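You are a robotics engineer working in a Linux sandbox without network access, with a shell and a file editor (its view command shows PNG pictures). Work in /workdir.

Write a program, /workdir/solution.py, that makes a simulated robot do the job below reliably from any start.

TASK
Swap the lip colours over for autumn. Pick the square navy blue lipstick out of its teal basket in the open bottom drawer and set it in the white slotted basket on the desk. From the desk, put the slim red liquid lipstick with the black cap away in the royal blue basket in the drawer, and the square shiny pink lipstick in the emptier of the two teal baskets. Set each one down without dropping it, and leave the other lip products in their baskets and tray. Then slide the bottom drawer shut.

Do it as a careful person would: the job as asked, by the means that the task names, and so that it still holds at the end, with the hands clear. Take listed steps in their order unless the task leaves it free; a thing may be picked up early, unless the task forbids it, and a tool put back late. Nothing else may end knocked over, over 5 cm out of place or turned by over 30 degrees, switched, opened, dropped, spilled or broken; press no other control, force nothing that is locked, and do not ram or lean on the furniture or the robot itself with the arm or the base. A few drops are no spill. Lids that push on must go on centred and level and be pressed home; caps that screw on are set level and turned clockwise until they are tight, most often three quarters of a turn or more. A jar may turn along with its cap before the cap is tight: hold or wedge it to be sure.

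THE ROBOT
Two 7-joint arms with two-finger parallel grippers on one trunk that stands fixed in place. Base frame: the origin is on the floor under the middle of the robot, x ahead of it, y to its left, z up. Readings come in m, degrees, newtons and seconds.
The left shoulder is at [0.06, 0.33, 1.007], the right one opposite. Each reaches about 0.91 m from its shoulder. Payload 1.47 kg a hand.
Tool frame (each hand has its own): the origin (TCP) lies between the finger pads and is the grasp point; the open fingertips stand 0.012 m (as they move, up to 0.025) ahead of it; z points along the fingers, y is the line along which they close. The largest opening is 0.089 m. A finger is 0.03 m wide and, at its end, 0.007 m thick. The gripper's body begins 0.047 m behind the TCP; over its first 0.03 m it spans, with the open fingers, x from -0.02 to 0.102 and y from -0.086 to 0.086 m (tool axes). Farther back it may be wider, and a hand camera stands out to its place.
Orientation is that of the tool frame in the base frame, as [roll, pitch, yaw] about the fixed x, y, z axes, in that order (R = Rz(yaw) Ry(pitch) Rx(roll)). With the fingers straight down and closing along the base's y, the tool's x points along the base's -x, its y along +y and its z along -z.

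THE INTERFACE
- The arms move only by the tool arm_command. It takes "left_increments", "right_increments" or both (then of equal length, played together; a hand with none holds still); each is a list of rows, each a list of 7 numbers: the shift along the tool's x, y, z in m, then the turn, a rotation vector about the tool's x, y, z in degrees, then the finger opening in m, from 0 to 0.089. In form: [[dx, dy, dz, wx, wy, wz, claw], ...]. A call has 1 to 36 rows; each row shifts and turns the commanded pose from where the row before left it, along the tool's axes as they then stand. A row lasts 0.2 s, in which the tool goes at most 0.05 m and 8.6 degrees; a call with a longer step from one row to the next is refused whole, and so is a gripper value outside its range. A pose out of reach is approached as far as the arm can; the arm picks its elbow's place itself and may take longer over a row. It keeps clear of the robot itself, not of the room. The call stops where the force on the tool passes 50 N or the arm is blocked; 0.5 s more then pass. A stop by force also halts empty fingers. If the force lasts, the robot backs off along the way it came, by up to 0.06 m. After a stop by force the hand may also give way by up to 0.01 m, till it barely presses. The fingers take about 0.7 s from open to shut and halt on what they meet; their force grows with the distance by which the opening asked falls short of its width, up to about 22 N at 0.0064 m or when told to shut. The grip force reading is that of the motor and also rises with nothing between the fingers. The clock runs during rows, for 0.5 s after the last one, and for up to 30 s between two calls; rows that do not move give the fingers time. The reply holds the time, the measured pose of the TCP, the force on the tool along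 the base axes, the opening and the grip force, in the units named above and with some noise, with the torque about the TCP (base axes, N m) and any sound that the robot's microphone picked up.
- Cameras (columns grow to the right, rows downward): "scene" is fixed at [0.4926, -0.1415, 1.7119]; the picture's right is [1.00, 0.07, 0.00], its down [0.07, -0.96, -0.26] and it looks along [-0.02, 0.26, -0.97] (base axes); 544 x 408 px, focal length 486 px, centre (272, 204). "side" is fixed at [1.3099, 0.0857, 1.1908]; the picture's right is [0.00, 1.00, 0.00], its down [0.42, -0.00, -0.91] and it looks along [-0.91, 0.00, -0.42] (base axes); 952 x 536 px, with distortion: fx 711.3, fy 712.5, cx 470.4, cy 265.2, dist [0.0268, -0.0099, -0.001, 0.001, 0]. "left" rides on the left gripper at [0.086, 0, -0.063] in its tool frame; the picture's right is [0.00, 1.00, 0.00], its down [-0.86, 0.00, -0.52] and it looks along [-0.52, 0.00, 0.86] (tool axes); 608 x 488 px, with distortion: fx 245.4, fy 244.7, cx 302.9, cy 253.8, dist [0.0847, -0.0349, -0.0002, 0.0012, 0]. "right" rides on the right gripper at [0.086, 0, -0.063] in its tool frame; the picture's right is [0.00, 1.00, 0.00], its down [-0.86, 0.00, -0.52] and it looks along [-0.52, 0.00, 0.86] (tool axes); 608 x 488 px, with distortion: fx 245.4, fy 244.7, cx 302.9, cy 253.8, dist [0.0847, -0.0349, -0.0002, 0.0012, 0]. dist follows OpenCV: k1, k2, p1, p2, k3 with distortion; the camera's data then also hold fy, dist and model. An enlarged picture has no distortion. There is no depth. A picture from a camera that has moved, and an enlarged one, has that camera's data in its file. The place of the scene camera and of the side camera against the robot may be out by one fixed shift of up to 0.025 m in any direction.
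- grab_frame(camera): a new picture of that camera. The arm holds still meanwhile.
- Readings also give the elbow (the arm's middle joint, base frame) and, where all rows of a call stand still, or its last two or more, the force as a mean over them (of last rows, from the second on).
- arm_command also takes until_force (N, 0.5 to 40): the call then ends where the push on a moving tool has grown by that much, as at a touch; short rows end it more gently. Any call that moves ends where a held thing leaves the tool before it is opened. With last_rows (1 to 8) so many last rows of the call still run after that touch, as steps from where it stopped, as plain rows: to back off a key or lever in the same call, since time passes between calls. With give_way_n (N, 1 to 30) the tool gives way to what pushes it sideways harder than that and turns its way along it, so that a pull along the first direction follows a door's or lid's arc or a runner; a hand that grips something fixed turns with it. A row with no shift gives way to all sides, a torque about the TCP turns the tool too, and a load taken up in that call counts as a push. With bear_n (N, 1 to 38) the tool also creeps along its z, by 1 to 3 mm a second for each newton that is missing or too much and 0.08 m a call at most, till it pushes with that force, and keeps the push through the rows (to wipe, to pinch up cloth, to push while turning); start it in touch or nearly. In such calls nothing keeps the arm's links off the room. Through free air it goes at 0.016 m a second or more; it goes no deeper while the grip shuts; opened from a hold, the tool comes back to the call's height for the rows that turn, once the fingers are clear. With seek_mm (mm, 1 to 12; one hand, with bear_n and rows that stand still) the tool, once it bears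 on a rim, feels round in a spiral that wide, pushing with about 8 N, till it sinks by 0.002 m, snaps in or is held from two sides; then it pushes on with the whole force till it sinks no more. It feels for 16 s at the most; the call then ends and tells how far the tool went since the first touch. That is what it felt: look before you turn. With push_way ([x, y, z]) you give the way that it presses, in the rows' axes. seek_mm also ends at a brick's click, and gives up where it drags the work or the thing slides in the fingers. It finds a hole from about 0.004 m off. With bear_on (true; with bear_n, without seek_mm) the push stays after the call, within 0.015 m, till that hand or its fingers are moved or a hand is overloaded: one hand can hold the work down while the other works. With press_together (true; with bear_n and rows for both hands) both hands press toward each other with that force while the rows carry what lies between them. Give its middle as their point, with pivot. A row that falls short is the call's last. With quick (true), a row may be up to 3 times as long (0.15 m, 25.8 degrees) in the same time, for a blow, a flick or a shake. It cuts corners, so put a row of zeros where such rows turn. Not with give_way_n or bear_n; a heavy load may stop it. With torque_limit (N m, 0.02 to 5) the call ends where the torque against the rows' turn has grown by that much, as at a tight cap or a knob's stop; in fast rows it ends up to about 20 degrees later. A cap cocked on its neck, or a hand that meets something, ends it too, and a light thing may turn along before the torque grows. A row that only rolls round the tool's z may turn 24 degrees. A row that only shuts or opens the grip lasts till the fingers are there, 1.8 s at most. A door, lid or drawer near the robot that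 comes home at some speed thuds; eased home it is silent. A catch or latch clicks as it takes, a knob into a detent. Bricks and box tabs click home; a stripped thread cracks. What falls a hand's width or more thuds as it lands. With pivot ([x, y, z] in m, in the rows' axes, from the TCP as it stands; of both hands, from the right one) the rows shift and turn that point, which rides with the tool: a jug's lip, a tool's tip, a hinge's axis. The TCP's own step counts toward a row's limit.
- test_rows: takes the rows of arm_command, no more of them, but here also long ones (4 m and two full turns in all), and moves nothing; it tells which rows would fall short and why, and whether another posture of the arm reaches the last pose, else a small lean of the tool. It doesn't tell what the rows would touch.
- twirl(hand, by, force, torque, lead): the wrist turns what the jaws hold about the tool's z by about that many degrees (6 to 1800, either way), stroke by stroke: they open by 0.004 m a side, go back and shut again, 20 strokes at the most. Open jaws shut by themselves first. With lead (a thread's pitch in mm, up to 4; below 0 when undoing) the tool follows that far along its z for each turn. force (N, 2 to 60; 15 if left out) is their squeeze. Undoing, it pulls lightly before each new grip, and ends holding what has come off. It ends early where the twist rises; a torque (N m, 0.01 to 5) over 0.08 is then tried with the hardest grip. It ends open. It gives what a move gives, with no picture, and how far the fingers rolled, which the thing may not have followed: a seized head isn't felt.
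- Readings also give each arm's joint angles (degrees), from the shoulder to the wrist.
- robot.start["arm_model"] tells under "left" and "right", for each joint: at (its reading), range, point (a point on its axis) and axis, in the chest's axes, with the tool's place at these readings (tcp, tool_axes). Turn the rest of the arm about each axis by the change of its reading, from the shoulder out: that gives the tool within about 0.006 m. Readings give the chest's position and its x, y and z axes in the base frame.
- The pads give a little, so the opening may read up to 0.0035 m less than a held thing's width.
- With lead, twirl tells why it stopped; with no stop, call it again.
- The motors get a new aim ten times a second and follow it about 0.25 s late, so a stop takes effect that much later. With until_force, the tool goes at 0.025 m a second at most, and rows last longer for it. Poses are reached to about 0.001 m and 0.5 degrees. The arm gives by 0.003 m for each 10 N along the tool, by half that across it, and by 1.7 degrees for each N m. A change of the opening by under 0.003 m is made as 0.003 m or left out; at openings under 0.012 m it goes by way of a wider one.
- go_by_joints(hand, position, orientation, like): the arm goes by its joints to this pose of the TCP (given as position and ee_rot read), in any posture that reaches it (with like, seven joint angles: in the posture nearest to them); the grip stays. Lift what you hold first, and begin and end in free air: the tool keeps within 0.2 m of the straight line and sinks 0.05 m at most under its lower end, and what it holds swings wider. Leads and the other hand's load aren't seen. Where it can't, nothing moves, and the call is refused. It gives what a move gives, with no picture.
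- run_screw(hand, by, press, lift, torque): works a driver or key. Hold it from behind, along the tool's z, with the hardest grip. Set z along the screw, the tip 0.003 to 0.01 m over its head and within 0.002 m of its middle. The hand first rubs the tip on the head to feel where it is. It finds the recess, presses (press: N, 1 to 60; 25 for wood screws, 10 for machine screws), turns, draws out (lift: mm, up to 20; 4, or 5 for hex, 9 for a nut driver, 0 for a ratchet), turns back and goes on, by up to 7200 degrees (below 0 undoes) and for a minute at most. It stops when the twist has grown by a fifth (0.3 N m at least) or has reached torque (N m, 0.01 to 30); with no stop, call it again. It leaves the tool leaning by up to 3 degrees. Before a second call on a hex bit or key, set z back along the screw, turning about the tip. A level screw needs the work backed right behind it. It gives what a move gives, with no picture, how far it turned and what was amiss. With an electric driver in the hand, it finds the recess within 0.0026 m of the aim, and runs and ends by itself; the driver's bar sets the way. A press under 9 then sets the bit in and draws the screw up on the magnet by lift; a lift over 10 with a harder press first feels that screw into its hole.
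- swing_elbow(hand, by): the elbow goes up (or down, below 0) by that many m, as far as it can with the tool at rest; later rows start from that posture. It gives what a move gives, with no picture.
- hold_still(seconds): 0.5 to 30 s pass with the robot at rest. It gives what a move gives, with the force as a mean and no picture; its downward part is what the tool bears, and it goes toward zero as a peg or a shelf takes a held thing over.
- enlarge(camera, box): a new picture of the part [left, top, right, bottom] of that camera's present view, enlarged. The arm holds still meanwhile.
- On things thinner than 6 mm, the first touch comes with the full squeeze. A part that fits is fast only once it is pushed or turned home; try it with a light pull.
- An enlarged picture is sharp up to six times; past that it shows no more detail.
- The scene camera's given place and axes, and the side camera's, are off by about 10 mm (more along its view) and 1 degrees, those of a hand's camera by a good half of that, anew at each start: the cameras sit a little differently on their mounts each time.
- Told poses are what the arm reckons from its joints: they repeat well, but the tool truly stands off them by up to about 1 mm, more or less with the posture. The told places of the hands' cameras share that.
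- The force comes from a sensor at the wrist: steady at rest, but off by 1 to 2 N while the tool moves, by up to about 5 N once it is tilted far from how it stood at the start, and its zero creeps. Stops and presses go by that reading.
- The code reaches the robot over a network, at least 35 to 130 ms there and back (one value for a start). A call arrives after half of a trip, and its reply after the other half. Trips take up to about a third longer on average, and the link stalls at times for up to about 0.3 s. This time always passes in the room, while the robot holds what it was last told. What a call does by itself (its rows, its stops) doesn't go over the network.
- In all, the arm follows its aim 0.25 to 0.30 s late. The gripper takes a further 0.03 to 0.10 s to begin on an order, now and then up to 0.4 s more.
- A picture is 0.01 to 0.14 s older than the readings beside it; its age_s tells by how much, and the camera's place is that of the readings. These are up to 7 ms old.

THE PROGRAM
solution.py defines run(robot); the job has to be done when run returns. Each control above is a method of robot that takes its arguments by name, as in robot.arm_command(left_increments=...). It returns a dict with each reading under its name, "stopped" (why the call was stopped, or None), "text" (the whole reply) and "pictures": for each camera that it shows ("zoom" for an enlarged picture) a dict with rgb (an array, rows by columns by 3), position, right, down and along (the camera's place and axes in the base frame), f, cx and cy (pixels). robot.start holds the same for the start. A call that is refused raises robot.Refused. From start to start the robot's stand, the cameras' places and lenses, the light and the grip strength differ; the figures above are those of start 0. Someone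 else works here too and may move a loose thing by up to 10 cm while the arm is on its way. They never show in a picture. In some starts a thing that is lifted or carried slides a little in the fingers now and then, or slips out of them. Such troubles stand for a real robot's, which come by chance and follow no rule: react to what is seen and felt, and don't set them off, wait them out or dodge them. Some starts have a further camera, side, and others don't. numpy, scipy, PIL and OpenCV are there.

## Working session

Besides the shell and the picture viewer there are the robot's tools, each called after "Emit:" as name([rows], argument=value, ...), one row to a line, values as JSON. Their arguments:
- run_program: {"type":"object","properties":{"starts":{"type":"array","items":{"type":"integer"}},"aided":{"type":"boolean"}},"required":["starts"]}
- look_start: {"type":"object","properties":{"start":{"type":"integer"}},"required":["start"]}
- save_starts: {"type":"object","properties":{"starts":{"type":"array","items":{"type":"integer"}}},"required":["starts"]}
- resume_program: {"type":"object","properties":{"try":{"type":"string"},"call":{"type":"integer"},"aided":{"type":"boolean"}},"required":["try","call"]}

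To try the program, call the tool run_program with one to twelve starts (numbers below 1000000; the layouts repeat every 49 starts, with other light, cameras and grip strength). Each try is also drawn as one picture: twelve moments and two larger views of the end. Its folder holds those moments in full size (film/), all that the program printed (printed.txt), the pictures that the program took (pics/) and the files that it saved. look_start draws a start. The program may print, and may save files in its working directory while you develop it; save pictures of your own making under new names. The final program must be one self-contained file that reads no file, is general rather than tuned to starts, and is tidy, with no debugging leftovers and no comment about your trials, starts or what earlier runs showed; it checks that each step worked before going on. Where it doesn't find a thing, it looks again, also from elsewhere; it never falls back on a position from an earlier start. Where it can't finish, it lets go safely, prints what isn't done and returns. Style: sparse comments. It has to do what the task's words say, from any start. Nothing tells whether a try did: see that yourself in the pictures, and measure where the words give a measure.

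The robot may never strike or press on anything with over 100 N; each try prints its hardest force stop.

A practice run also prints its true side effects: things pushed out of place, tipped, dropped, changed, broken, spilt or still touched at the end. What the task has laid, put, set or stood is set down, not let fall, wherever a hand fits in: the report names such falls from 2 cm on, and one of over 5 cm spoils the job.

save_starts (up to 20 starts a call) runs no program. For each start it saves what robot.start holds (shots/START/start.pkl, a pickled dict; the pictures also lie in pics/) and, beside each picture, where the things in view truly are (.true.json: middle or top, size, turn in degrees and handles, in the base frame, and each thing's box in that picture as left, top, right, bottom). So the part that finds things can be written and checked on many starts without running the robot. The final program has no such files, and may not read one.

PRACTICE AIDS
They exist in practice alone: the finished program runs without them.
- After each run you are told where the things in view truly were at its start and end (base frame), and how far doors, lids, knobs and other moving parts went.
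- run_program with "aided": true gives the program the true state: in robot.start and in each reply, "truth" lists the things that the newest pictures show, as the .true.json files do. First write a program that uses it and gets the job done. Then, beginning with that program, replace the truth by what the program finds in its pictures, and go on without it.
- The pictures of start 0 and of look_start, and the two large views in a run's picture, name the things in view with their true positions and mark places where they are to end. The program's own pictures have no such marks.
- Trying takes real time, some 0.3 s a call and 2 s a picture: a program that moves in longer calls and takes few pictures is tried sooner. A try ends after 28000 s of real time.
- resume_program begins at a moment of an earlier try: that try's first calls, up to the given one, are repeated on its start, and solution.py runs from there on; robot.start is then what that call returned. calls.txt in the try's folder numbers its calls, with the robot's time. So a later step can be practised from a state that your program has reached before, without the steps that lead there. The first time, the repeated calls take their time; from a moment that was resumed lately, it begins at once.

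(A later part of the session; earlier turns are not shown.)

Emit:
run_program(starts=[294706,74951,725394,350862,500370,246184,127568,732633,313545,609472,657048,433143])

```text
start 294706: the program ran to its end; ended at 202 s after 74 calls; force stops 0; side effects: none; picture: runs/022_start294706/film.png
truly, at the start (base frame, m): navy-cased mocha lipstick middle [0.509, 0.002, 0.74], turned 163.0 degrees; white basket top [0.72, 0.3, 0.722], turned -90.0 degrees; red liquid lipstick middle [0.51, 0.256, 0.728], turned 180.0 degrees; blue basket top [0.543, -0.146, 0.73], turned 179.0 degrees; pink-cased rose lipstick middle [0.58, 0.26, 0.735], turned 180.0 degrees; nudes basket top [0.532, 0.018, 0.73], turned -179.0 degrees; lip drawer middle [0.6, -0.083, 0.747], slid to 0.32 (shut 0.0, open 0.32); bronzer compact lid middle [0.585, -0.28, 0.93], turned to -0.0 degrees (shut 0.0, open 125.0); bronzer compact middle [0.585, -0.28, 0.924], turned -180.0 degrees; teal-cased black mascara middle [0.525, -0.301, 0.832], turned -180.0 degrees; blue basket middle [0.543, -0.146, 0.756], turned 179.0 degrees; copper lip gloss middle [0.518, -0.137, 0.738], turned 177.0 degrees; hand mirror middle [0.6, -0.37, 1.026], turned -172.0 degrees; copper lip gloss cap middle [0.517, -0.158, 0.738], turned 177.0 degrees; plum liquid lipstick middle [0.539, -0.137, 0.738], turned 177.0 degrees; navy-cased mocha lipstick cap middle [0.499, -0.03, 0.74], turned 163.0 degrees
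truly, at the end (base frame, m): navy-cased mocha lipstick middle [0.721, 0.301, 0.732], turned -90.0 degrees; white basket top [0.72, 0.3, 0.722], turned -90.0 degrees; red liquid lipstick middle [0.531, -0.449, 0.747], turned 177.0 degrees; pink-cased rose lipstick middle [0.532, -0.302, 0.745], turned -179.0 degrees; lip drawer middle [0.6, -0.403, 0.747], slid to -0.0 (shut 0.0, open 0.32); hand mirror middle [0.6, -0.37, 1.026], turned -172.0 degrees; comb middle [0.6, -0.52, 1.022], turned 174.0 degrees; violet-cased blue mascara middle [0.499, -0.473, 0.833], turned -179.0 degrees; face drawer middle [0.6, -0.403, 0.939], slid to 0.0 (shut 0.0, open 0.32); bronzer compact lid middle [0.585, -0.28, 0.93], turned to -0.0 degrees (shut 0.0, open 125.0); green liquid eyeshadow middle [0.525, -0.478, 0.832], turned 177.0 degrees; gold liquid eyeshadow middle [0.555, -0.457, 0.832], turned -176.0 degrees; gold liquid eyeshadow cap middle [0.557, -0.475, 0.832], turned -176.0 degrees; green basket middle [0.652, -0.5, 0.948], turned -179.0 degrees; copper-cased brown mascara middle [0.581, -0.481, 0.832], turned 178.0 degrees; eye drawer middle [0.6, -0.403, 0.843], slid to 0.0 (shut 0.0, open 0.32)
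truly, parts that move: lip drawer slides from 0 (shut) to 320 (open) mm: 320 at the start, -0 to 320 on the way, -0 at the end; bronzer compact lid turns from 0 (shut) to 125 (open) degrees: -0 at the start, -0 to -0 on the way, -0 at the end; blush compact lid turns from 0 (shut) to 125 (open) degrees: -0 at the start, -0 to -0 on the way, -0 at the end; face drawer slides from 0 (shut) to 320 (open) mm: 0 at the start, 0 to 0 on the way, 0 at the end; clear-capped taupe lipstick sleeve turns from 0 (shut) to 540 (open) degrees: 0 at the start, 0 to 0 on the way, 0 at the end; green eyeshadow palette lid turns from 0 (shut) to 125 (open) degrees: -0 at the start, -0 to -0 on the way, -0 at the end; eye drawer slides from 0 (shut) to 320 (open) mm: 0 at the start, 0 to 0 on the way, 0 at the end

start 74951: the program ran to its end; ended at 204 s after 74 calls; force stops 0; side effects: none; picture: runs/022_start74951/film.png
truly, at the start (base frame, m): navy-cased mocha lipstick middle [0.609, -0.098, 0.74], turned 163.0 degrees; white basket top [0.82, 0.2, 0.722], turned -90.0 degrees; red liquid lipstick middle [0.61, 0.156, 0.728], turned 180.0 degrees; blue basket top [0.643, -0.247, 0.73], turned 179.0 degrees; pink-cased rose lipstick middle [0.68, 0.16, 0.735], turned 180.0 degrees; nudes basket top [0.632, -0.083, 0.73], turned -179.0 degrees; lip drawer middle [0.7, -0.183, 0.747], slid to 0.32 (shut 0.0, open 0.32); teal-cased black mascara middle [0.625, -0.401, 0.832], turned 180.0 degrees; blue basket middle [0.643, -0.247, 0.756], turned 179.0 degrees; copper lip gloss middle [0.618, -0.237, 0.738], turned 177.0 degrees; nude lip liner middle [0.598, -0.415, 0.828], turned 180.0 degrees; plum liquid lipstick middle [0.639, -0.237, 0.738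], turned 177.0 degrees; black-cased dark red lipstick middle [0.663, -0.225, 0.739], turned 177.0 degrees; copper lip gloss cap middle [0.617, -0.258, 0.738], turned 177.0 degrees; navy-cased mocha lipstick cap middle [0.599, -0.13, 0.74], turned 163.0 degrees; plum liquid lipstick cap middle [0.638, -0.259, 0.738], turned 177.0 degrees
truly, at the end (base frame, m): navy-cased mocha lipstick middle [0.802, 0.2, 0.732], turned -89.0 degrees; white basket top [0.82, 0.2, 0.722], turned -90.0 degrees; red liquid lipstick middle [0.628, -0.552, 0.754], turned 168.0 degrees; pink-cased rose lipstick middle [0.632, -0.411, 0.745], turned -179.0 degrees; lip drawer middle [0.7, -0.503, 0.747], slid to -0.0 (shut 0.0, open 0.32); hand mirror middle [0.7, -0.47, 1.026], turned -172.0 degrees; contour palette lid middle [0.632, -0.61, 0.93], turned to -0.0 degrees (shut 0.0, open 125.0)
truly, parts that move: lip drawer slides from 0 (shut) to 320 (open) mm: 320 at the start, -0 to 320 on the way, -0 at the end; contour palette lid turns from 0 (shut) to 125 (open) degrees: -0 at the start, -0 to -0 on the way, -0 at the end; clear-capped taupe lipstick sleeve turns from 0 (shut) to 540 (open) degrees: 0 at the start, 0 to 0 on the way, 0 at the end; green eyeshadow palette lid turns from 0 (shut) to 125 (open) degrees: -0 at the start, -0 to -0 on the way, -0 at the end

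start 725394: the program ran to its end; ended at 204 s after 76 calls; force stops 0; side effects: none; picture: runs/022_start725394/film.png
truly, at the start (base frame, m): navy-cased mocha lipstick middle [0.509, -0.098, 0.74], turned 163.0 degrees; white basket top [0.72, 0.2, 0.722], turned -90.0 degrees; red liquid lipstick middle [0.51, 0.156, 0.728], turned 180.0 degrees; blue basket top [0.543, -0.247, 0.73], turned 179.0 degrees; pink-cased rose lipstick middle [0.58, 0.16, 0.735], turned 180.0 degrees; nudes basket top [0.532, -0.083, 0.73], turned -179.0 degrees; lip drawer middle [0.6, -0.183, 0.747], slid to 0.32 (shut 0.0, open 0.32); bronzer compact lid middle [0.585, -0.38, 0.93], turned to -0.0 degrees (shut 0.0, open 125.0); blush compact lid middle [0.675, -0.38, 0.93], turned to -0.0 degrees (shut 0.0, open 125.0); blue basket middle [0.543, -0.247, 0.756], turned 179.0 degrees; gold-cased chestnut lipstick middle [0.619, -0.199, 0.757], turned 177.0 degrees; gold-cased chestnut lipstick cap middle [0.617, -0.24, 0.757], turned 177.0 degrees; coral lip gloss middle [0.635, -0.231, 0.757], turned 174.0 degrees; black-cased dark red lipstick middle [0.563, -0.225, 0.739], turned 177.0 degrees; plum liquid lipstick middle [0.539, -0.237, 0.738], turned 177.0 degrees; teal-cased black mascara middle [0.525, -0.401, 0.832], turned 180.0 degrees
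truly, at the end (base frame, m): navy-cased mocha lipstick middle [0.704, 0.199, 0.732], turned -90.0 degrees; white basket top [0.72, 0.2, 0.722], turned -90.0 degrees; red liquid lipstick middle [0.545, -0.552, 0.738], turned 178.0 degrees; pink-cased rose lipstick middle [0.524, -0.402, 0.745], turned -179.0 degrees; lip drawer middle [0.6, -0.503, 0.747], slid to -0.0 (shut 0.0, open 0.32); hand mirror middle [0.6, -0.47, 1.026], turned -172.0 degrees; bronzer compact lid middle [0.585, -0.38, 0.93], turned to -0.0 degrees (shut 0.0, open 125.0); face drawer middle [0.6, -0.503, 0.939], slid to 0.0 (shut 0.0, open 0.32); comb middle [0.6, -0.62, 1.022], turned 174.0 degrees; violet-cased blue mascara cap middle [0.499, -0.597, 0.833], turned -179.0 degrees; pink-cased rose lipstick cap middle [0.524, -0.402, 0.777], turned -179.0 degrees; green liquid eyeshadow cap middle [0.524, -0.596, 0.832], turned 177.0 degrees; eye drawer middle [0.6, -0.503, 0.843], slid to 0.0 (shut 0.0, open 0.32); blush compact lid middle [0.675, -0.38, 0.93], turned to -0.0 degrees (shut 0.0, open 125.0)
truly, parts that move: lip drawer slides from 0 (shut) to 320 (open) mm: 320 at the start, -0 to 320 on the way, -0 at the end; bronzer compact lid turns from 0 (shut) to 125 (open) degrees: -0 at the start, -0 to -0 on the way, -0 at the end; blush compact lid turns from 0 (shut) to 125 (open) degrees: -0 at the start, -0 to -0 on the way, -0 at the end; face drawer slides from 0 (shut) to 320 (open) mm: 0 at the start, 0 to 0 on the way, 0 at the end; eye drawer slides from 0 (shut) to 320 (open) mm: 0 at the start, 0 to 0 on the way, 0 at the end; clear-capped taupe lipstick sleeve turns from 0 (shut) to 540 (open) degrees: 0 at the start, 0 to 0 on the way, 0 at the end; green eyeshadow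 palette lid turns from 0 (shut) to 125 (open) degrees: -0 at the start, -0 to -0 on the way, -0 at the end

start 350862: the program ran to its end; ended at 210 s after 74 calls; force stops 0; side effects: none; picture: runs/022_start350862/film.png
truly, at the start (base frame, m): navy-cased mocha lipstick middle [0.609, -0.098, 0.74], turned 163.0 degrees; white basket top [0.82, 0.2, 0.722], turned -90.0 degrees; red liquid lipstick middle [0.61, 0.156, 0.728], turned 180.0 degrees; blue basket top [0.643, -0.247, 0.73], turned 179.0 degrees; pink-cased rose lipstick middle [0.68, 0.16, 0.735], turned 180.0 degrees; nudes basket top [0.632, -0.083, 0.73], turned -179.0 degrees; lip drawer middle [0.7, -0.183, 0.747], slid to 0.32 (shut 0.0, open 0.32); bronzer compact lid middle [0.685, -0.38, 0.93], turned to -0.0 degrees (shut 0.0, open 125.0); navy-cased mocha lipstick cap middle [0.599, -0.13, 0.74], turned 163.0 degrees; red liquid lipstick cap middle [0.61, 0.136, 0.728], turned 180.0 degrees; pink-cased rose lipstick cap middle [0.68, 0.16, 0.767], turned 180.0 degrees; hand mirror middle [0.7, -0.47, 1.026], turned -172.0 degrees; copper lip gloss middle [0.618, -0.237, 0.738], turned 177.0 degrees; blue basket middle [0.643, -0.247, 0.756], turned 179.0 degrees; copper lip gloss cap middle [0.617, -0.258, 0.738], turned 177.0 degrees; nudes basket middle [0.632, -0.083, 0.756], turned -179.0 degrees
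truly, at the end (base frame, m): navy-cased mocha lipstick middle [0.803, 0.199, 0.732], turned -90.0 degrees; white basket top [0.82, 0.2, 0.722], turned -90.0 degrees; red liquid lipstick middle [0.647, -0.553, 0.747], turned 176.0 degrees; pink-cased rose lipstick middle [0.634, -0.412, 0.745], turned 91.0 degrees; nudes basket top [0.632, -0.403, 0.73], turned -178.0 degrees; lip drawer middle [0.7, -0.503, 0.747], slid to -0.0 (shut 0.0, open 0.32); hand mirror middle [0.7, -0.47, 1.026], turned -172.0 degrees
truly, parts that move: lip drawer slides from 0 (shut) to 320 (open) mm: 320 at the start, -0 to 320 on the way, -0 at the end; bronzer compact lid turns from 0 (shut) to 125 (open) degrees: -0 at the start, -0 to -0 on the way, -0 at the end; clear-capped taupe lipstick sleeve turns from 0 (shut) to 540 (open) degrees: 0 at the start, 0 to 0 on the way, 0 at the end; green eyeshadow palette lid turns from 0 (shut) to 125 (open) degrees: -0 at the start, -0 to -0 on the way, -0 at the end

start 500370: the program ran to its end; ended at 219 s after 84 calls; force stops 0; side effects: none; picture: runs/022_start500370/film.png
truly, at the start (base frame, m): navy-cased mocha lipstick middle [0.459, -0.148, 0.74], turned 163.0 degrees; white basket top [0.67, 0.15, 0.722], turned -90.0 degrees; red liquid lipstick middle [0.46, 0.106, 0.728], turned 180.0 degrees; blue basket top [0.493, -0.297, 0.73], turned 179.0 degrees; pink-cased rose lipstick middle [0.53, 0.11, 0.735], turned 180.0 degrees; nudes basket top [0.482, -0.132, 0.73], turned -179.0 degrees; lip drawer middle [0.55, -0.233, 0.747], slid to 0.32 (shut 0.0, open 0.32); bronzer compact lid middle [0.535, -0.43, 0.93], turned to -0.0 degrees (shut 0.0, open 125.0); bronzer compact middle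 [0.535, -0.43, 0.924], turned 180.0 degrees; beige concealer middle [0.46, -0.448, 0.928], turned 180.0 degrees; blush compact lid middle [0.625, -0.43, 0.93], turned to -0.0 degrees (shut 0.0, open 125.0); blush compact middle [0.625, -0.43, 0.924], turned 180.0 degrees; teal-cased black mascara middle [0.475, -0.451, 0.832], turned 180.0 degrees; green eyeshadow palette lid middle [0.585, -0.43, 0.834], turned to -0.0 degrees (shut 0.0, open 125.0); hand mirror middle [0.55, -0.52, 1.026], turned -172.0 degrees; green eyeshadow palette middle [0.585, -0.43, 0.828], turned 180.0 degrees
truly, at the end (base frame, m): navy-cased mocha lipstick middle [0.655, 0.154, 0.732], turned -75.0 degrees; white basket top [0.67, 0.15, 0.722], turned -90.0 degrees; red liquid lipstick middle [0.499, -0.6, 0.746], turned 176.0 degrees; pink-cased rose lipstick middle [0.474, -0.451, 0.745], turned -178.0 degrees; lip drawer middle [0.55, -0.553, 0.747], slid to -0.0 (shut 0.0, open 0.32); hand mirror middle [0.55, -0.52, 1.026], turned -172.0 degrees; bronzer compact lid middle [0.535, -0.43, 0.93], turned to -0.0 degrees (shut 0.0, open 125.0); face drawer middle [0.55, -0.553, 0.939], slid to 0.0 (shut 0.0, open 0.32); contour palette lid middle [0.482, -0.66, 0.93], turned to -0.0 degrees (shut 0.0, open 125.0); comb middle [0.55, -0.67, 1.022], turned 174.0 degrees; blush compact lid middle [0.625, -0.43, 0.93], turned to -0.0 degrees (shut 0.0, open 125.0); violet-cased blue mascara middle [0.448, -0.624, 0.833], turned -179.0 degrees; pink-cased rose lipstick cap middle [0.474, -0.451, 0.777], turned -178.0 degrees; green liquid eyeshadow middle [0.475, -0.628, 0.832], turned 177.0 degrees; eye drawer middle [0.55, -0.553, 0.843], slid to 0.0 (shut 0.0, open 0.32); gold liquid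 eyeshadow middle [0.505, -0.607, 0.832], turned -176.0 degrees
truly, parts that move: lip drawer slides from 0 (shut) to 320 (open) mm: 320 at the start, -0 to 320 on the way, -0 at the end; bronzer compact lid turns from 0 (shut) to 125 (open) degrees: -0 at the start, -0 to -0 on the way, -0 at the end; blush compact lid turns from 0 (shut) to 125 (open) degrees: -0 at the start, -0 to -0 on the way, -0 at the end; green eyeshadow palette lid turns from 0 (shut) to 125 (open) degrees: -0 at the start, -0 to -0 on the way, -0 at the end; face drawer slides from 0 (shut) to 320 (open) mm: 0 at the start, 0 to 0 on the way, 0 at the end; contour palette lid turns from 0 (shut) to 125 (open) degrees: -0 at the start, -0 to -0 on the way, -0 at the end; clear-capped taupe lipstick sleeve turns from 0 (shut) to 540 (open) degrees: 0 at the start, 0 to 0 on the way, 0 at the end; eye drawer slides from 0 (shut) to 320 (open) mm: 0 at the start, 0 to 0 on the way, 0 at the end

start 246184: the program ran to its end; ended at 196 s after 74 calls; force stops 0; side effects: none; picture: runs/022_start246184/film.png
truly, at the start (base frame, m): navy-cased mocha lipstick middle [0.509, 0.002, 0.74], turned 163.0 degrees; white basket top [0.72, 0.3, 0.722], turned -90.0 degrees; red liquid lipstick middle [0.51, 0.256, 0.728], turned 180.0 degrees; blue basket top [0.543, -0.147, 0.73], turned 179.0 degrees; pink-cased rose lipstick middle [0.58, 0.26, 0.735], turned 180.0 degrees; nudes basket top [0.532, 0.017, 0.73], turned -179.0 degrees; lip drawer middle [0.6, -0.083, 0.747], slid to 0.32 (shut 0.0, open 0.32); bronzer compact lid middle [0.585, -0.28, 0.93], turned to -0.0 degrees (shut 0.0, open 125.0); blush compact lid middle [0.675, -0.28, 0.93], turned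 to -0.0 degrees (shut 0.0, open 125.0); blue basket middle [0.543, -0.147, 0.756], turned 179.0 degrees; teal-cased black mascara middle [0.525, -0.301, 0.832], turned 180.0 degrees; gold-cased chestnut lipstick cap middle [0.617, -0.14, 0.757], turned 177.0 degrees; green eyeshadow palette lid middle [0.635, -0.28, 0.834], turned to -0.0 degrees (shut 0.0, open 125.0); gold-cased chestnut lipstick middle [0.62, -0.099, 0.757], turned 177.0 degrees; plum liquid lipstick middle [0.539, -0.137, 0.738], turned 177.0 degrees; black-cased dark red lipstick middle [0.563, -0.125, 0.739], turned 177.0 degrees
truly, at the end (base frame, m): navy-cased mocha lipstick middle [0.706, 0.298, 0.732], turned -91.0 degrees; white basket top [0.72, 0.3, 0.722], turned -90.0 degrees; red liquid lipstick middle [0.532, -0.448, 0.746], turned 177.0 degrees; pink-cased rose lipstick middle [0.523, -0.313, 0.745], turned -179.0 degrees; nudes basket top [0.532, -0.303, 0.73], turned -179.0 degrees; lip drawer middle [0.6, -0.403, 0.747], slid to -0.0 (shut 0.0, open 0.32); hand mirror middle [0.6, -0.37, 1.026], turned -172.0 degrees; comb middle [0.6, -0.52, 1.022], turned 174.0 degrees; face drawer middle [0.6, -0.403, 0.939], slid to 0.0 (shut 0.0, open 0.32); bronzer compact lid middle [0.585, -0.28, 0.93], turned to -0.0 degrees (shut 0.0, open 125.0); violet-cased blue mascara cap middle [0.499, -0.497, 0.833], turned -179.0 degrees; green liquid eyeshadow cap middle [0.524, -0.496, 0.832], turned 177.0 degrees; green basket middle [0.652, -0.5, 0.948], turned -179.0 degrees; eye drawer middle [0.6, -0.403, 0.843], slid to 0.0 (shut 0.0, open 0.32); pink-cased rose lipstick cap middle [0.523, -0.313, 0.777], turned -179.0 degrees; copper-cased brown mascara cap middle [0.58, -0.503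, 0.832], turned 178.0 degrees
truly, parts that move: lip drawer slides from 0 (shut) to 320 (open) mm: 320 at the start, -0 to 320 on the way, -0 at the end; bronzer compact lid turns from 0 (shut) to 125 (open) degrees: -0 at the start, -0 to -0 on the way, -0 at the end; blush compact lid turns from 0 (shut) to 125 (open) degrees: -0 at the start, -0 to -0 on the way, -0 at the end; green eyeshadow palette lid turns from 0 (shut) to 125 (open) degrees: -0 at the start, -0 to -0 on the way, -0 at the end; pressed foundation compact lid turns from 0 (shut) to 125 (open) degrees: -0 at the start, -0 to -0 on the way, -0 at the end; face drawer slides from 0 (shut) to 320 (open) mm: 0 at the start, 0 to 0 on the way, 0 at the end; clear-capped taupe lipstick sleeve turns from 0 (shut) to 540 (open) degrees: 0 at the start, 0 to 0 on the way, 0 at the end; eye drawer slides from 0 (shut) to 320 (open) mm: 0 at the start, 0 to 0 on the way, 0 at the end

start 127568: the program ran to its end; ended at 217 s after 77 calls; force stops 0; side effects: none; picture: runs/022_start127568/film.png
truly, at the start (base frame, m): navy-cased mocha lipstick middle [0.459, -0.098, 0.74], turned 163.0 degrees; white basket top [0.67, 0.2, 0.722], turned -90.0 degrees; red liquid lipstick middle [0.46, 0.156, 0.728], turned 180.0 degrees; blue basket top [0.493, -0.247, 0.73], turned 179.0 degrees; pink-cased rose lipstick middle [0.53, 0.16, 0.735], turned 180.0 degrees; nudes basket top [0.482, -0.082, 0.73], turned -179.0 degrees; lip drawer middle [0.55, -0.183, 0.747], slid to 0.32 (shut 0.0, open 0.32); bronzer compact lid middle [0.535, -0.38, 0.93], turned to -0.0 degrees (shut 0.0, open 125.0); beige concealer middle [0.46, -0.398, 0.928], turned 180.0 degrees; teal-cased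 black mascara middle [0.475, -0.401, 0.832], turned 180.0 degrees; blue basket middle [0.493, -0.247, 0.756], turned 179.0 degrees; gold-cased chestnut lipstick cap middle [0.567, -0.24, 0.757], turned 177.0 degrees; green eyeshadow palette lid middle [0.585, -0.38, 0.834], turned to -0.0 degrees (shut 0.0, open 125.0); plum liquid lipstick middle [0.489, -0.237, 0.738], turned 177.0 degrees; copper lip gloss middle [0.468, -0.237, 0.738], turned 177.0 degrees; black-cased dark red lipstick middle [0.513, -0.225, 0.739], turned 177.0 degrees
truly, at the end (base frame, m): navy-cased mocha lipstick middle [0.671, 0.184, 0.732], turned 0.0 degrees; white basket top [0.67, 0.201, 0.722], turned -90.0 degrees; red liquid lipstick middle [0.475, -0.551, 0.741], turned 178.0 degrees; pink-cased rose lipstick middle [0.482, -0.401, 0.745], turned -179.0 degrees; lip drawer middle [0.55, -0.503, 0.747], slid to -0.0 (shut 0.0, open 0.32); hand mirror middle [0.55, -0.47, 1.026], turned -172.0 degrees; beige concealer middle [0.46, -0.398, 0.928], turned 180.0 degrees; bronzer compact lid middle [0.535, -0.38, 0.93], turned to -0.0 degrees (shut 0.0, open 125.0); face drawer middle [0.55, -0.503, 0.939], slid to 0.0 (shut 0.0, open 0.32); teal-cased black mascara middle [0.475, -0.401, 0.832], turned 180.0 degrees; comb middle [0.55, -0.62, 1.022], turned 174.0 degrees; eye drawer middle [0.55, -0.503, 0.843], slid to 0.0 (shut 0.0, open 0.32); pink-cased rose lipstick cap middle [0.482, -0.401, 0.777], turned -179.0 degrees; nudes basket middle [0.482, -0.403, 0.756], turned -179.0 degrees; slim gold-cased sand lipstick cap middle [0.474, -0.361, 0.737], turned 88.0 degrees; bronze-cased brown lipstick cap middle [0.481, -0.343, 0.739], turned 91.0 degrees
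truly, parts that move: lip drawer slides from 0 (shut) to 320 (open) mm: 320 at the start, -0 to 320 on the way, -0 at the end; bronzer compact lid turns from 0 (shut) to 125 (open) degrees: -0 at the start, -0 to -0 on the way, -0 at the end; green eyeshadow palette lid turns from 0 (shut) to 125 (open) degrees: -0 at the start, -0 to -0 on the way, -0 at the end; face drawer slides from 0 (shut) to 320 (open) mm: 0 at the start, 0 to 0 on the way, 0 at the end; highlighter compact lid turns from 0 (shut) to 125 (open) degrees: -0 at the start, -0 to -0 on the way, -0 at the end; eye drawer slides from 0 (shut) to 320 (open) mm: 0 at the start, 0 to 0 on the way, 0 at the end; clear-capped taupe lipstick sleeve turns from 0 (shut) to 540 (open) degrees: 0 at the start, 0 to 0 on the way, 0 at the end

start 732633: the program ran to its end; ended at 205 s after 76 calls; force stops 0; side effects: none; picture: runs/022_start732633/film.png
truly, at the start (base frame, m): navy-cased mocha lipstick middle [0.509, -0.098, 0.74], turned 163.0 degrees; white basket top [0.72, 0.2, 0.722], turned -90.0 degrees; red liquid lipstick middle [0.51, 0.156, 0.728], turned 180.0 degrees; blue basket top [0.543, -0.247, 0.73], turned 179.0 degrees; pink-cased rose lipstick middle [0.58, 0.16, 0.735], turned 180.0 degrees; nudes basket top [0.532, -0.083, 0.73], turned -179.0 degrees; lip drawer middle [0.6, -0.183, 0.747], slid to 0.32 (shut 0.0, open 0.32); blush compact lid middle [0.675, -0.38, 0.93], turned to -0.0 degrees (shut 0.0, open 125.0); green eyeshadow palette lid middle [0.635, -0.38, 0.834], turned to -0.0 degrees (shut 0.0, open 125.0); green eyeshadow palette middle [0.635, -0.38, 0.828], turned 180.0 degrees; gold-cased chestnut lipstick cap middle [0.617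, -0.24, 0.757], turned 177.0 degrees; gold-cased chestnut lipstick middle [0.619, -0.199, 0.757], turned 177.0 degrees; coral lip gloss middle [0.635, -0.231, 0.757], turned 174.0 degrees; teal-cased black mascara middle [0.525, -0.401, 0.832], turned 180.0 degrees; blue basket middle [0.543, -0.247, 0.756], turned 179.0 degrees; gold-capped cinnamon lipstick cap middle [0.651, -0.243, 0.757], turned 174.0 degrees
truly, at the end (base frame, m): navy-cased mocha lipstick middle [0.702, 0.2, 0.732], turned -90.0 degrees; white basket top [0.72, 0.2, 0.722], turned -90.0 degrees; red liquid lipstick middle [0.544, -0.552, 0.738], turned 176.0 degrees; pink-cased rose lipstick middle [0.524, -0.412, 0.745], turned -179.0 degrees; lip drawer middle [0.6, -0.503, 0.747], slid to 0.0 (shut 0.0, open 0.32); hand mirror middle [0.6, -0.47, 1.026], turned -172.0 degrees; bronzer compact lid middle [0.585, -0.38, 0.93], turned to -0.0 degrees (shut 0.0, open 125.0); face drawer middle [0.6, -0.503, 0.939], slid to 0.0 (shut 0.0, open 0.32); comb middle [0.6, -0.62, 1.022], turned 174.0 degrees; pink-cased rose lipstick cap middle [0.524, -0.412, 0.777], turned -179.0 degrees; violet-cased blue mascara cap middle [0.499, -0.597, 0.833], turned -179.0 degrees; green liquid eyeshadow cap middle [0.524, -0.596, 0.832], turned 177.0 degrees; eye drawer middle [0.6, -0.503, 0.843], slid to 0.0 (shut 0.0, open 0.32); blush compact lid middle [0.675, -0.38, 0.93], turned to -0.0 degrees (shut 0.0, open 125.0)
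truly, parts that move: lip drawer slides from 0 (shut) to 320 (open) mm: 320 at the start, -0 to 320 on the way, 0 at the end; blush compact lid turns from 0 (shut) to 125 (open) degrees: -0 at the start, -0 to -0 on the way, -0 at the end; green eyeshadow palette lid turns from 0 (shut) to 125 (open) degrees: -0 at the start, -0 to -0 on the way, -0 at the end; pressed foundation compact lid turns from 0 (shut) to 125 (open) degrees: -0 at the start, -0 to -0 on the way, -0 at the end; face drawer slides from 0 (shut) to 320 (open) mm: 0 at the start, 0 to 0 on the way, 0 at the end; eye drawer slides from 0 (shut) to 320 (open) mm: 0 at the start, 0 to 0 on the way, 0 at the end; clear-capped taupe lipstick sleeve turns from 0 (shut) to 540 (open) degrees: 0 at the start, 0 to 0 on the way, 0 at the end; bronzer compact lid turns from 0 (shut) to 125 (open) degrees: -0 at the start, -0 to -0 on the way, -0 at the end

start 313545: the program ran to its end; ended at 203 s after 76 calls; force stops 0; side effects: none; picture: runs/022_start313545/film.png
truly, at the start (base frame, m): navy-cased mocha lipstick middle [0.509, -0.098, 0.74], turned 163.0 degrees; white basket top [0.72, 0.2, 0.722], turned -90.0 degrees; red liquid lipstick middle [0.51, 0.156, 0.728], turned 180.0 degrees; blue basket top [0.543, -0.247, 0.73], turned 179.0 degrees; pink-cased rose lipstick middle [0.58, 0.16, 0.735], turned 180.0 degrees; nudes basket top [0.532, -0.083, 0.73], turned -179.0 degrees; lip drawer middle [0.6, -0.183, 0.747], slid to 0.32 (shut 0.0, open 0.32); beige concealer middle [0.51, -0.398, 0.928], turned 180.0 degrees; pink-cased rose lipstick cap middle [0.58, 0.16, 0.767], turned 180.0 degrees; bronzer compact lid middle [0.585, -0.38, 0.93], turned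 to -0.0 degrees (shut 0.0, open 125.0); red liquid lipstick cap middle [0.51, 0.136, 0.728], turned 180.0 degrees; hand mirror middle [0.6, -0.47, 1.026], turned -172.0 degrees; teal-cased black mascara middle [0.525, -0.401, 0.832], turned 180.0 degrees; blush compact lid middle [0.675, -0.38, 0.93], turned to -0.0 degrees (shut 0.0, open 125.0); bronze-cased brown lipstick cap middle [0.531, -0.022, 0.739], turned 91.0 degrees; white basket middle [0.72, 0.2, 0.748], turned -90.0 degrees
truly, at the end (base frame, m): navy-cased mocha lipstick middle [0.703, 0.199, 0.732], turned -90.0 degrees; white basket top [0.72, 0.2, 0.722], turned -90.0 degrees; red liquid lipstick middle [0.546, -0.551, 0.738], turned 177.0 degrees; pink-cased rose lipstick middle [0.532, -0.412, 0.745], turned -179.0 degrees; lip drawer middle [0.6, -0.503, 0.747], slid to -0.0 (shut 0.0, open 0.32); beige concealer middle [0.51, -0.398, 0.928], turned 180.0 degrees; hand mirror middle [0.6, -0.47, 1.026], turned -172.0 degrees; bronzer compact lid middle [0.585, -0.38, 0.93], turned to -0.0 degrees (shut 0.0, open 125.0); face drawer middle [0.6, -0.503, 0.939], slid to 0.0 (shut 0.0, open 0.32); comb middle [0.6, -0.62, 1.022], turned 174.0 degrees; pink-cased rose lipstick cap middle [0.532, -0.412, 0.777], turned -179.0 degrees; eye drawer middle [0.6, -0.503, 0.843], slid to 0.0 (shut 0.0, open 0.32)
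truly, parts that move: lip drawer slides from 0 (shut) to 320 (open) mm: 320 at the start, -0 to 320 on the way, -0 at the end; bronzer compact lid turns from 0 (shut) to 125 (open) degrees: -0 at the start, -0 to -0 on the way, -0 at the end; blush compact lid turns from 0 (shut) to 125 (open) degrees: -0 at the start, -0 to -0 on the way, -0 at the end; green eyeshadow palette lid turns from 0 (shut) to 125 (open) degrees: -0 at the start, -0 to -0 on the way, -0 at the end; face drawer slides from 0 (shut) to 320 (open) mm: 0 at the start, 0 to 0 on the way, 0 at the end; eye drawer slides from 0 (shut) to 320 (open) mm: 0 at the start, 0 to 0 on the way, 0 at the end; clear-capped taupe lipstick sleeve turns from 0 (shut) to 540 (open) degrees: 0 at the start, 0 to 0 on the way, 0 at the end

start 609472: the program ran to its end; ended at 211 s after 75 calls; force stops 0; side effects: none; picture: runs/022_start609472/film.png
truly, at the start (base frame, m): navy-cased mocha lipstick middle [0.609, -0.098, 0.74], turned 163.0 degrees; white basket top [0.82, 0.2, 0.722], turned -90.0 degrees; red liquid lipstick middle [0.61, 0.156, 0.728], turned 180.0 degrees; blue basket top [0.643, -0.247, 0.73], turned 179.0 degrees; pink-cased rose lipstick middle [0.68, 0.16, 0.735], turned 180.0 degrees; nudes basket top [0.632, -0.083, 0.73], turned -179.0 degrees; lip drawer middle [0.7, -0.183, 0.747], slid to 0.32 (shut 0.0, open 0.32); beige concealer middle [0.61, -0.398, 0.928], turned 180.0 degrees; bronzer compact lid middle [0.685, -0.38, 0.93], turned to -0.0 degrees (shut 0.0, open 125.0); copper lip gloss middle [0.618, -0.237, 0.738], turned 177.0 degrees; blue basket middle [0.643, -0.247, 0.756], turned 179.0 degrees; navy-cased mocha lipstick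 cap middle [0.599, -0.13, 0.74], turned 163.0 degrees; copper lip gloss cap middle [0.617, -0.258, 0.738], turned 177.0 degrees; plum liquid lipstick middle [0.639, -0.237, 0.738], turned 177.0 degrees; plum liquid lipstick cap middle [0.638, -0.259, 0.738], turned 177.0 degrees; black-cased dark red lipstick middle [0.663, -0.225, 0.739], turned 177.0 degrees
truly, at the end (base frame, m): navy-cased mocha lipstick middle [0.802, 0.199, 0.732], turned -90.0 degrees; white basket top [0.82, 0.199, 0.722], turned -90.0 degrees; red liquid lipstick middle [0.632, -0.55, 0.754], turned 173.0 degrees; pink-cased rose lipstick middle [0.631, -0.411, 0.745], turned 91.0 degrees; lip drawer middle [0.7, -0.503, 0.747], slid to -0.0 (shut 0.0, open 0.32); beige concealer middle [0.61, -0.398, 0.928], turned 180.0 degrees; hand mirror middle [0.7, -0.47, 1.026], turned -172.0 degrees
truly, parts that move: lip drawer slides from 0 (shut) to 320 (open) mm: 320 at the start, -0 to 320 on the way, -0 at the end; bronzer compact lid turns from 0 (shut) to 125 (open) degrees: -0 at the start, -0 to -0 on the way, -0 at the end; clear-capped taupe lipstick sleeve turns from 0 (shut) to 540 (open) degrees: 0 at the start, 0 to 0 on the way, 0 at the end; green eyeshadow palette lid turns from 0 (shut) to 125 (open) degrees: -0 at the start, -0 to -0 on the way, -0 at the end

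start 657048: the program ran to its end; ended at 206 s after 76 calls; force stops 0; side effects: none; picture: runs/022_start657048/film.png
truly, at the start (base frame, m): navy-cased mocha lipstick middle [0.509, -0.098, 0.74], turned 163.0 degrees; white basket top [0.72, 0.2, 0.722], turned -90.0 degrees; red liquid lipstick middle [0.51, 0.156, 0.728], turned 180.0 degrees; blue basket top [0.543, -0.247, 0.73], turned 179.0 degrees; pink-cased rose lipstick middle [0.58, 0.16, 0.735], turned 180.0 degrees; nudes basket top [0.532, -0.083, 0.73], turned -179.0 degrees; lip drawer middle [0.6, -0.183, 0.747], slid to 0.32 (shut 0.0, open 0.32); beige concealer middle [0.51, -0.398, 0.928], turned 180.0 degrees; bronzer compact lid middle [0.585, -0.38, 0.93], turned to -0.0 degrees (shut 0.0, open 125.0); bronzer compact middle [0.585, -0.38, 0.924], turned 180.0 degrees; teal-cased black mascara middle [0.525, -0.401, 0.832], turned 180.0 degrees; nude lip liner middle [0.498, -0.415, 0.828], turned 180.0 degrees; hand mirror middle [0.6, -0.47, 1.026], turned -172.0 degrees; blue basket middle [0.543, -0.247, 0.756], turned 179.0 degrees; copper lip gloss middle [0.518, -0.237, 0.738], turned 177.0 degrees; pink-cased rose lipstick cap middle [0.58, 0.16, 0.767], turned 180.0 degrees
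truly, at the end (base frame, m): navy-cased mocha lipstick middle [0.704, 0.2, 0.732], turned -90.0 degrees; white basket top [0.72, 0.2, 0.722], turned -90.0 degrees; red liquid lipstick middle [0.551, -0.548, 0.748], turned 174.0 degrees; pink-cased rose lipstick middle [0.532, -0.403, 0.745], turned -179.0 degrees; nudes basket top [0.532, -0.403, 0.73], turned -179.0 degrees; lip drawer middle [0.6, -0.503, 0.747], slid to -0.0 (shut 0.0, open 0.32); hand mirror middle [0.6, -0.47, 1.026], turned -172.0 degrees; nude lip liner cap middle [0.498, -0.464, 0.828], turned 180.0 degrees; contour palette lid middle [0.532, -0.61, 0.93], turned to -0.0 degrees (shut 0.0, open 125.0); contour palette middle [0.532, -0.61, 0.924], turned 180.0 degrees; face drawer middle [0.6, -0.503, 0.939], slid to 0.0 (shut 0.0, open 0.32); teal-cased black mascara cap middle [0.525, -0.426, 0.832], turned 180.0 degrees; comb middle [0.6, -0.62, 1.022], turned 174.0 degrees; violet-cased blue mascara middle [0.498, -0.574, 0.833], turned -179.0 degrees; green liquid eyeshadow middle [0.525, -0.578, 0.832], turned 177.0 degrees; gold liquid eyeshadow middle [0.555, -0.557, 0.832], turned -176.0 degrees
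truly, parts that move: lip drawer slides from 0 (shut) to 320 (open) mm: 320 at the start, -0 to 320 on the way, -0 at the end; bronzer compact lid turns from 0 (shut) to 125 (open) degrees: -0 at the start, -0 to -0 on the way, -0 at the end; face drawer slides from 0 (shut) to 320 (open) mm: 0 at the start, 0 to 0 on the way, 0 at the end; contour palette lid turns from 0 (shut) to 125 (open) degrees: -0 at the start, -0 to -0 on the way, -0 at the end; clear-capped taupe lipstick sleeve turns from 0 (shut) to 540 (open) degrees: 0 at the start, 0 to 0 on the way, 0 at the end

start 433143: the program ran to its end; ended at 203 s after 75 calls; force stops 0; side effects: none; picture: runs/022_start433143/film.png
truly, at the start (base frame, m): navy-cased mocha lipstick middle [0.459, -0.098, 0.74], turned 163.0 degrees; white basket top [0.67, 0.2, 0.722], turned -90.0 degrees; red liquid lipstick middle [0.46, 0.156, 0.728], turned 180.0 degrees; blue basket top [0.493, -0.247, 0.73], turned 179.0 degrees; pink-cased rose lipstick middle [0.53, 0.16, 0.735], turned 180.0 degrees; nudes basket top [0.482, -0.082, 0.73], turned -179.0 degrees; lip drawer middle [0.55, -0.183, 0.747], slid to 0.32 (shut 0.0, open 0.32); beige concealer middle [0.46, -0.398, 0.928], turned 180.0 degrees; pink-cased rose lipstick cap middle [0.53, 0.16, 0.767], turned 180.0 degrees; white basket middle [0.67, 0.2, 0.748], turned -90.0 degrees; bronzer compact lid middle [0.535, -0.38, 0.93], turned to -0.0 degrees (shut 0.0, open 125.0); bronzer compact middle [0.535, -0.38, 0.924], turned 180.0 degrees; hand mirror middle [0.55, -0.47, 1.026], turned -172.0 degrees; teal-cased black mascara middle [0.475, -0.401, 0.832], turned 180.0 degrees; nude lip liner middle [0.448,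 -0.415, 0.828], turned 180.0 degrees; blush compact lid middle [0.625, -0.38, 0.93], turned to -0.0 degrees (shut 0.0, open 125.0)
truly, at the end (base frame, m): navy-cased mocha lipstick middle [0.654, 0.199, 0.732], turned -90.0 degrees; white basket top [0.67, 0.2, 0.722], turned -90.0 degrees; red liquid lipstick middle [0.486, -0.549, 0.754], turned 171.0 degrees; pink-cased rose lipstick middle [0.481, -0.412, 0.745], turned -179.0 degrees; lip drawer middle [0.55, -0.503, 0.747], slid to -0.0 (shut 0.0, open 0.32); hand mirror middle [0.55, -0.47, 1.026], turned -172.0 degrees; face drawer middle [0.55, -0.503, 0.939], slid to 0.0 (shut 0.0, open 0.32); comb middle [0.55, -0.62, 1.022], turned 174.0 degrees; eye drawer middle [0.55, -0.503, 0.843], slid to 0.0 (shut 0.0, open 0.32); pink-cased rose lipstick cap middle [0.481, -0.412, 0.777], turned -179.0 degrees; green basket middle [0.602, -0.6, 0.948], turned -179.0 degrees; nudes basket middle [0.481, -0.402, 0.756], turned -179.0 degrees; slim gold-cased sand lipstick cap middle [0.473, -0.36, 0.737], turned 88.0 degrees; bronze-cased brown lipstick cap middle [0.48, -0.342, 0.739], turned 90.0 degrees
truly, parts that move: lip drawer slides from 0 (shut) to 320 (open) mm: 320 at the start, -0 to 320 on the way, -0 at the end; bronzer compact lid turns from 0 (shut) to 125 (open) degrees: -0 at the start, -0 to -0 on the way, -0 at the end; blush compact lid turns from 0 (shut) to 125 (open) degrees: -0 at the start, -0 to -0 on the way, -0 at the end; face drawer slides from 0 (shut) to 320 (open) mm: 0 at the start, 0 to 0 on the way, 0 at the end; eye drawer slides from 0 (shut) to 320 (open) mm: 0 at the start, 0 to 0 on the way, 0 at the end; clear-capped taupe lipstick sleeve turns from 0 (shut)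 to 540 (open) degrees: 0 at the start, 0 to 0 on the way, 0 at the end; green eyeshadow palette lid turns from 0 (shut) to 125 (open) degrees: -0 at the start, -0 to -0 on the way, -0 at the end
```

```bash
cd /workdir && for d in runs/022_*; do echo "$d printed=$(wc -c < $d/printed.txt) calls=$(wc -l < $d/calls.txt)"; done; ls runs/022_start500370; head -c 1500 runs/022_start500370/calls.txt; echo; cat runs/022_*/printed.txt | head; grep -il 'thud\|forearm\|blocked' runs/022_*/*.txt runs/022_*/*.json 2>/dev/null
```

```text
runs/022_start127568 printed=0 calls=77
runs/022_start246184 printed=0 calls=74
runs/022_start294706 printed=0 calls=74
runs/022_start313545 printed=0 calls=76
runs/022_start350862 printed=0 calls=74
runs/022_start433143 printed=0 calls=75
runs/022_start500370 printed=0 calls=84
runs/022_start609472 printed=0 calls=75
runs/022_start657048 printed=0 calls=76
runs/022_start725394 printed=0 calls=76
runs/022_start732633 printed=0 calls=76
runs/022_start74951 printed=0 calls=74
calls.txt
film
film.png
pics
printed.txt
solution.py
1 1.9 s arm_command
2 4.7 s go_by_joints
3 7.1 s arm_command
4 9.4 s go_by_joints
5 14.7 s arm_command
6 14.7 s grab_frame
7 17.0 s arm_command
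8 17.1 s grab_frame
9 19.3 s arm_command
10 19.4 s grab_frame
11 21.9 s arm_command
12 21.9 s grab_frame
13 26.9 s arm_command
14 26.9 s grab_frame
15 30.6 s arm_command
16 30.7 s grab_frame
17 39.6 s arm_command
18 39.7 s grab_frame
19 44.0 s arm_command
20 44.1 s grab_frame
21 48.1 s arm_command
22 49.2 s arm_command
23 50.6 s arm_command
24 53.3 s arm_command
25 59.8 s arm_command
26 59.9 s grab_frame
27 64.2 s arm_command
28 68.4 s arm_command
29 69.5 s arm_command
30 70.9 s arm_command
31 73.7 s arm_command
32 73.8 s grab_frame
33 92.3 s arm_command
34 94.4 s go_by_joints
35 97.8 s arm_command
36 97.9 s grab_frame
37 100.2 s arm_command
38 100.3 s grab_frame
39 102.5 s arm_command
40 102.6 s grab_frame
41 105.1 s arm_command
42 105.2 s grab_frame
43 110.0 s arm_command
44 110.1 s grab_frame
45 115.0 s arm_command
46 115.1 s grab_frame
47 119.2 s arm_command
48 120.2 s arm_command
49 121.8 s arm_command
50 124.7 s arm_command
51 129.8 s arm_command
52 129.9 s grab_frame
53 133.3 s arm_command
54 137.4 s arm_command
55 138.4 s arm_command
56 139.9 s arm_command
57 142.3 s arm_command
58 142.4 s grab_frame
59 146.6 s arm_command
60 146.7 s grab_frame
61 150.8 s arm_command
62 150.9 s grab_frame
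63 154.6 s arm_command
64 156.2 s arm_command
65 158.9 s arm_command
66 163.2 s arm_command
67 163.3 s grab_frame
68 166.8 s arm_command
69 
```

View /workdir/runs/022_start500370/film.png

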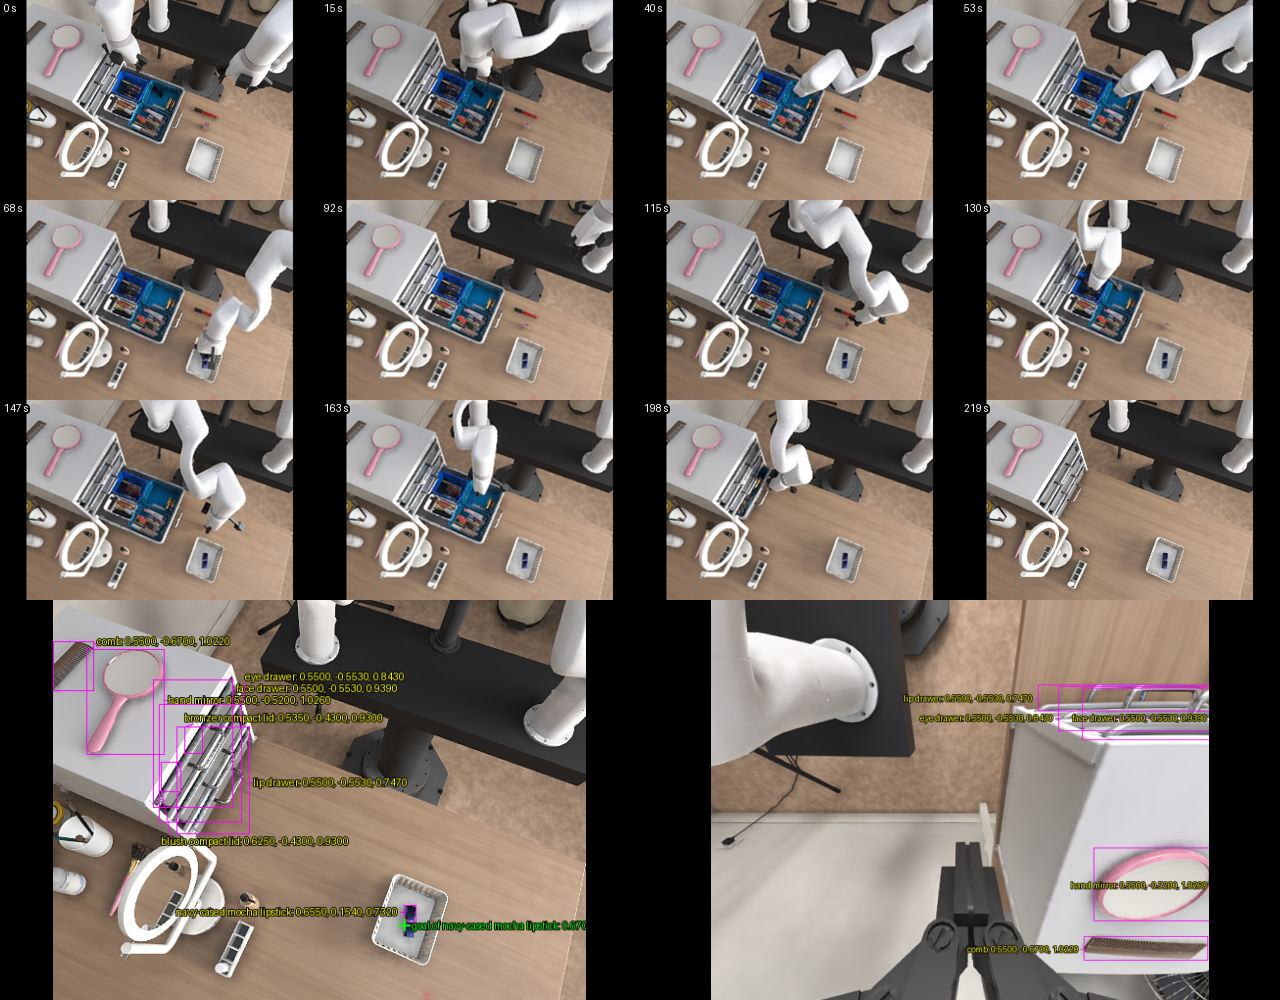

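```bash
cd /workdir && cat dev/build.py; ls dev; sed -n 1,140p dev/faults.py 2>/dev/null; for d in runs/022_*; do echo "$d $(grep -c grab_frame $d/calls.txt) $(grep -c go_by_joints $d/calls.txt)"; done
```

```text
import sys,glob,re
src=''.join(open(p).read() for p in sorted(glob.glob('/workdir/src/*.py')))
if 'final' in sys.argv:
    src=''.join(l for l in src.splitlines(True) if not l.lstrip().startswith('#D '))
else:
    src=re.sub(r'(?m)^(\s*)#D ',r'\1',src)+open('/workdir/dev/devtail.py').read().replace('__FAULTS__',next((a[7:] for a in sys.argv if a.startswith('faults=')),'0'))
compile(src,'solution.py','exec')
open('/workdir/solution.py','w').write(src)
print(len(src.splitlines()),'lines')
build.py
cal.py
cal2.py
col.py
common.py
data.py
devtail.py
ed.py
judge.py
lib0.py
m0.png
m1.png
mc.py
montage.py
mounts.pkl
n.sh
pics.py
t1.py
t10.py
t11.py
t12.py
t13.py
t14.py
t15.py
t16.py
t17.py
t2.py
t20.py
t21.py
t22.py
t23.py
t24.py
t25.py
t26.py
t3.py
t30.py
t31.py
t32.py
t33.py
t34.py
t35.py
t36.py
t37.py
t38.py
t39.py
t4.py
t5.py
t6.py
t7.py
t8.py
t9.py
v1.py
wire.py
wire2.py
runs/022_start127568 18 4
runs/022_start246184 18 3
runs/022_start294706 18 3
runs/022_start313545 18 4
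runs/022_start350862 18 3
runs/022_start433143 18 4
runs/022_start500370 22 4
runs/022_start609472 18 3
runs/022_start657048 18 4
runs/022_start725394 18 4
runs/022_start732633 18 4
runs/022_start74951 18 3
```

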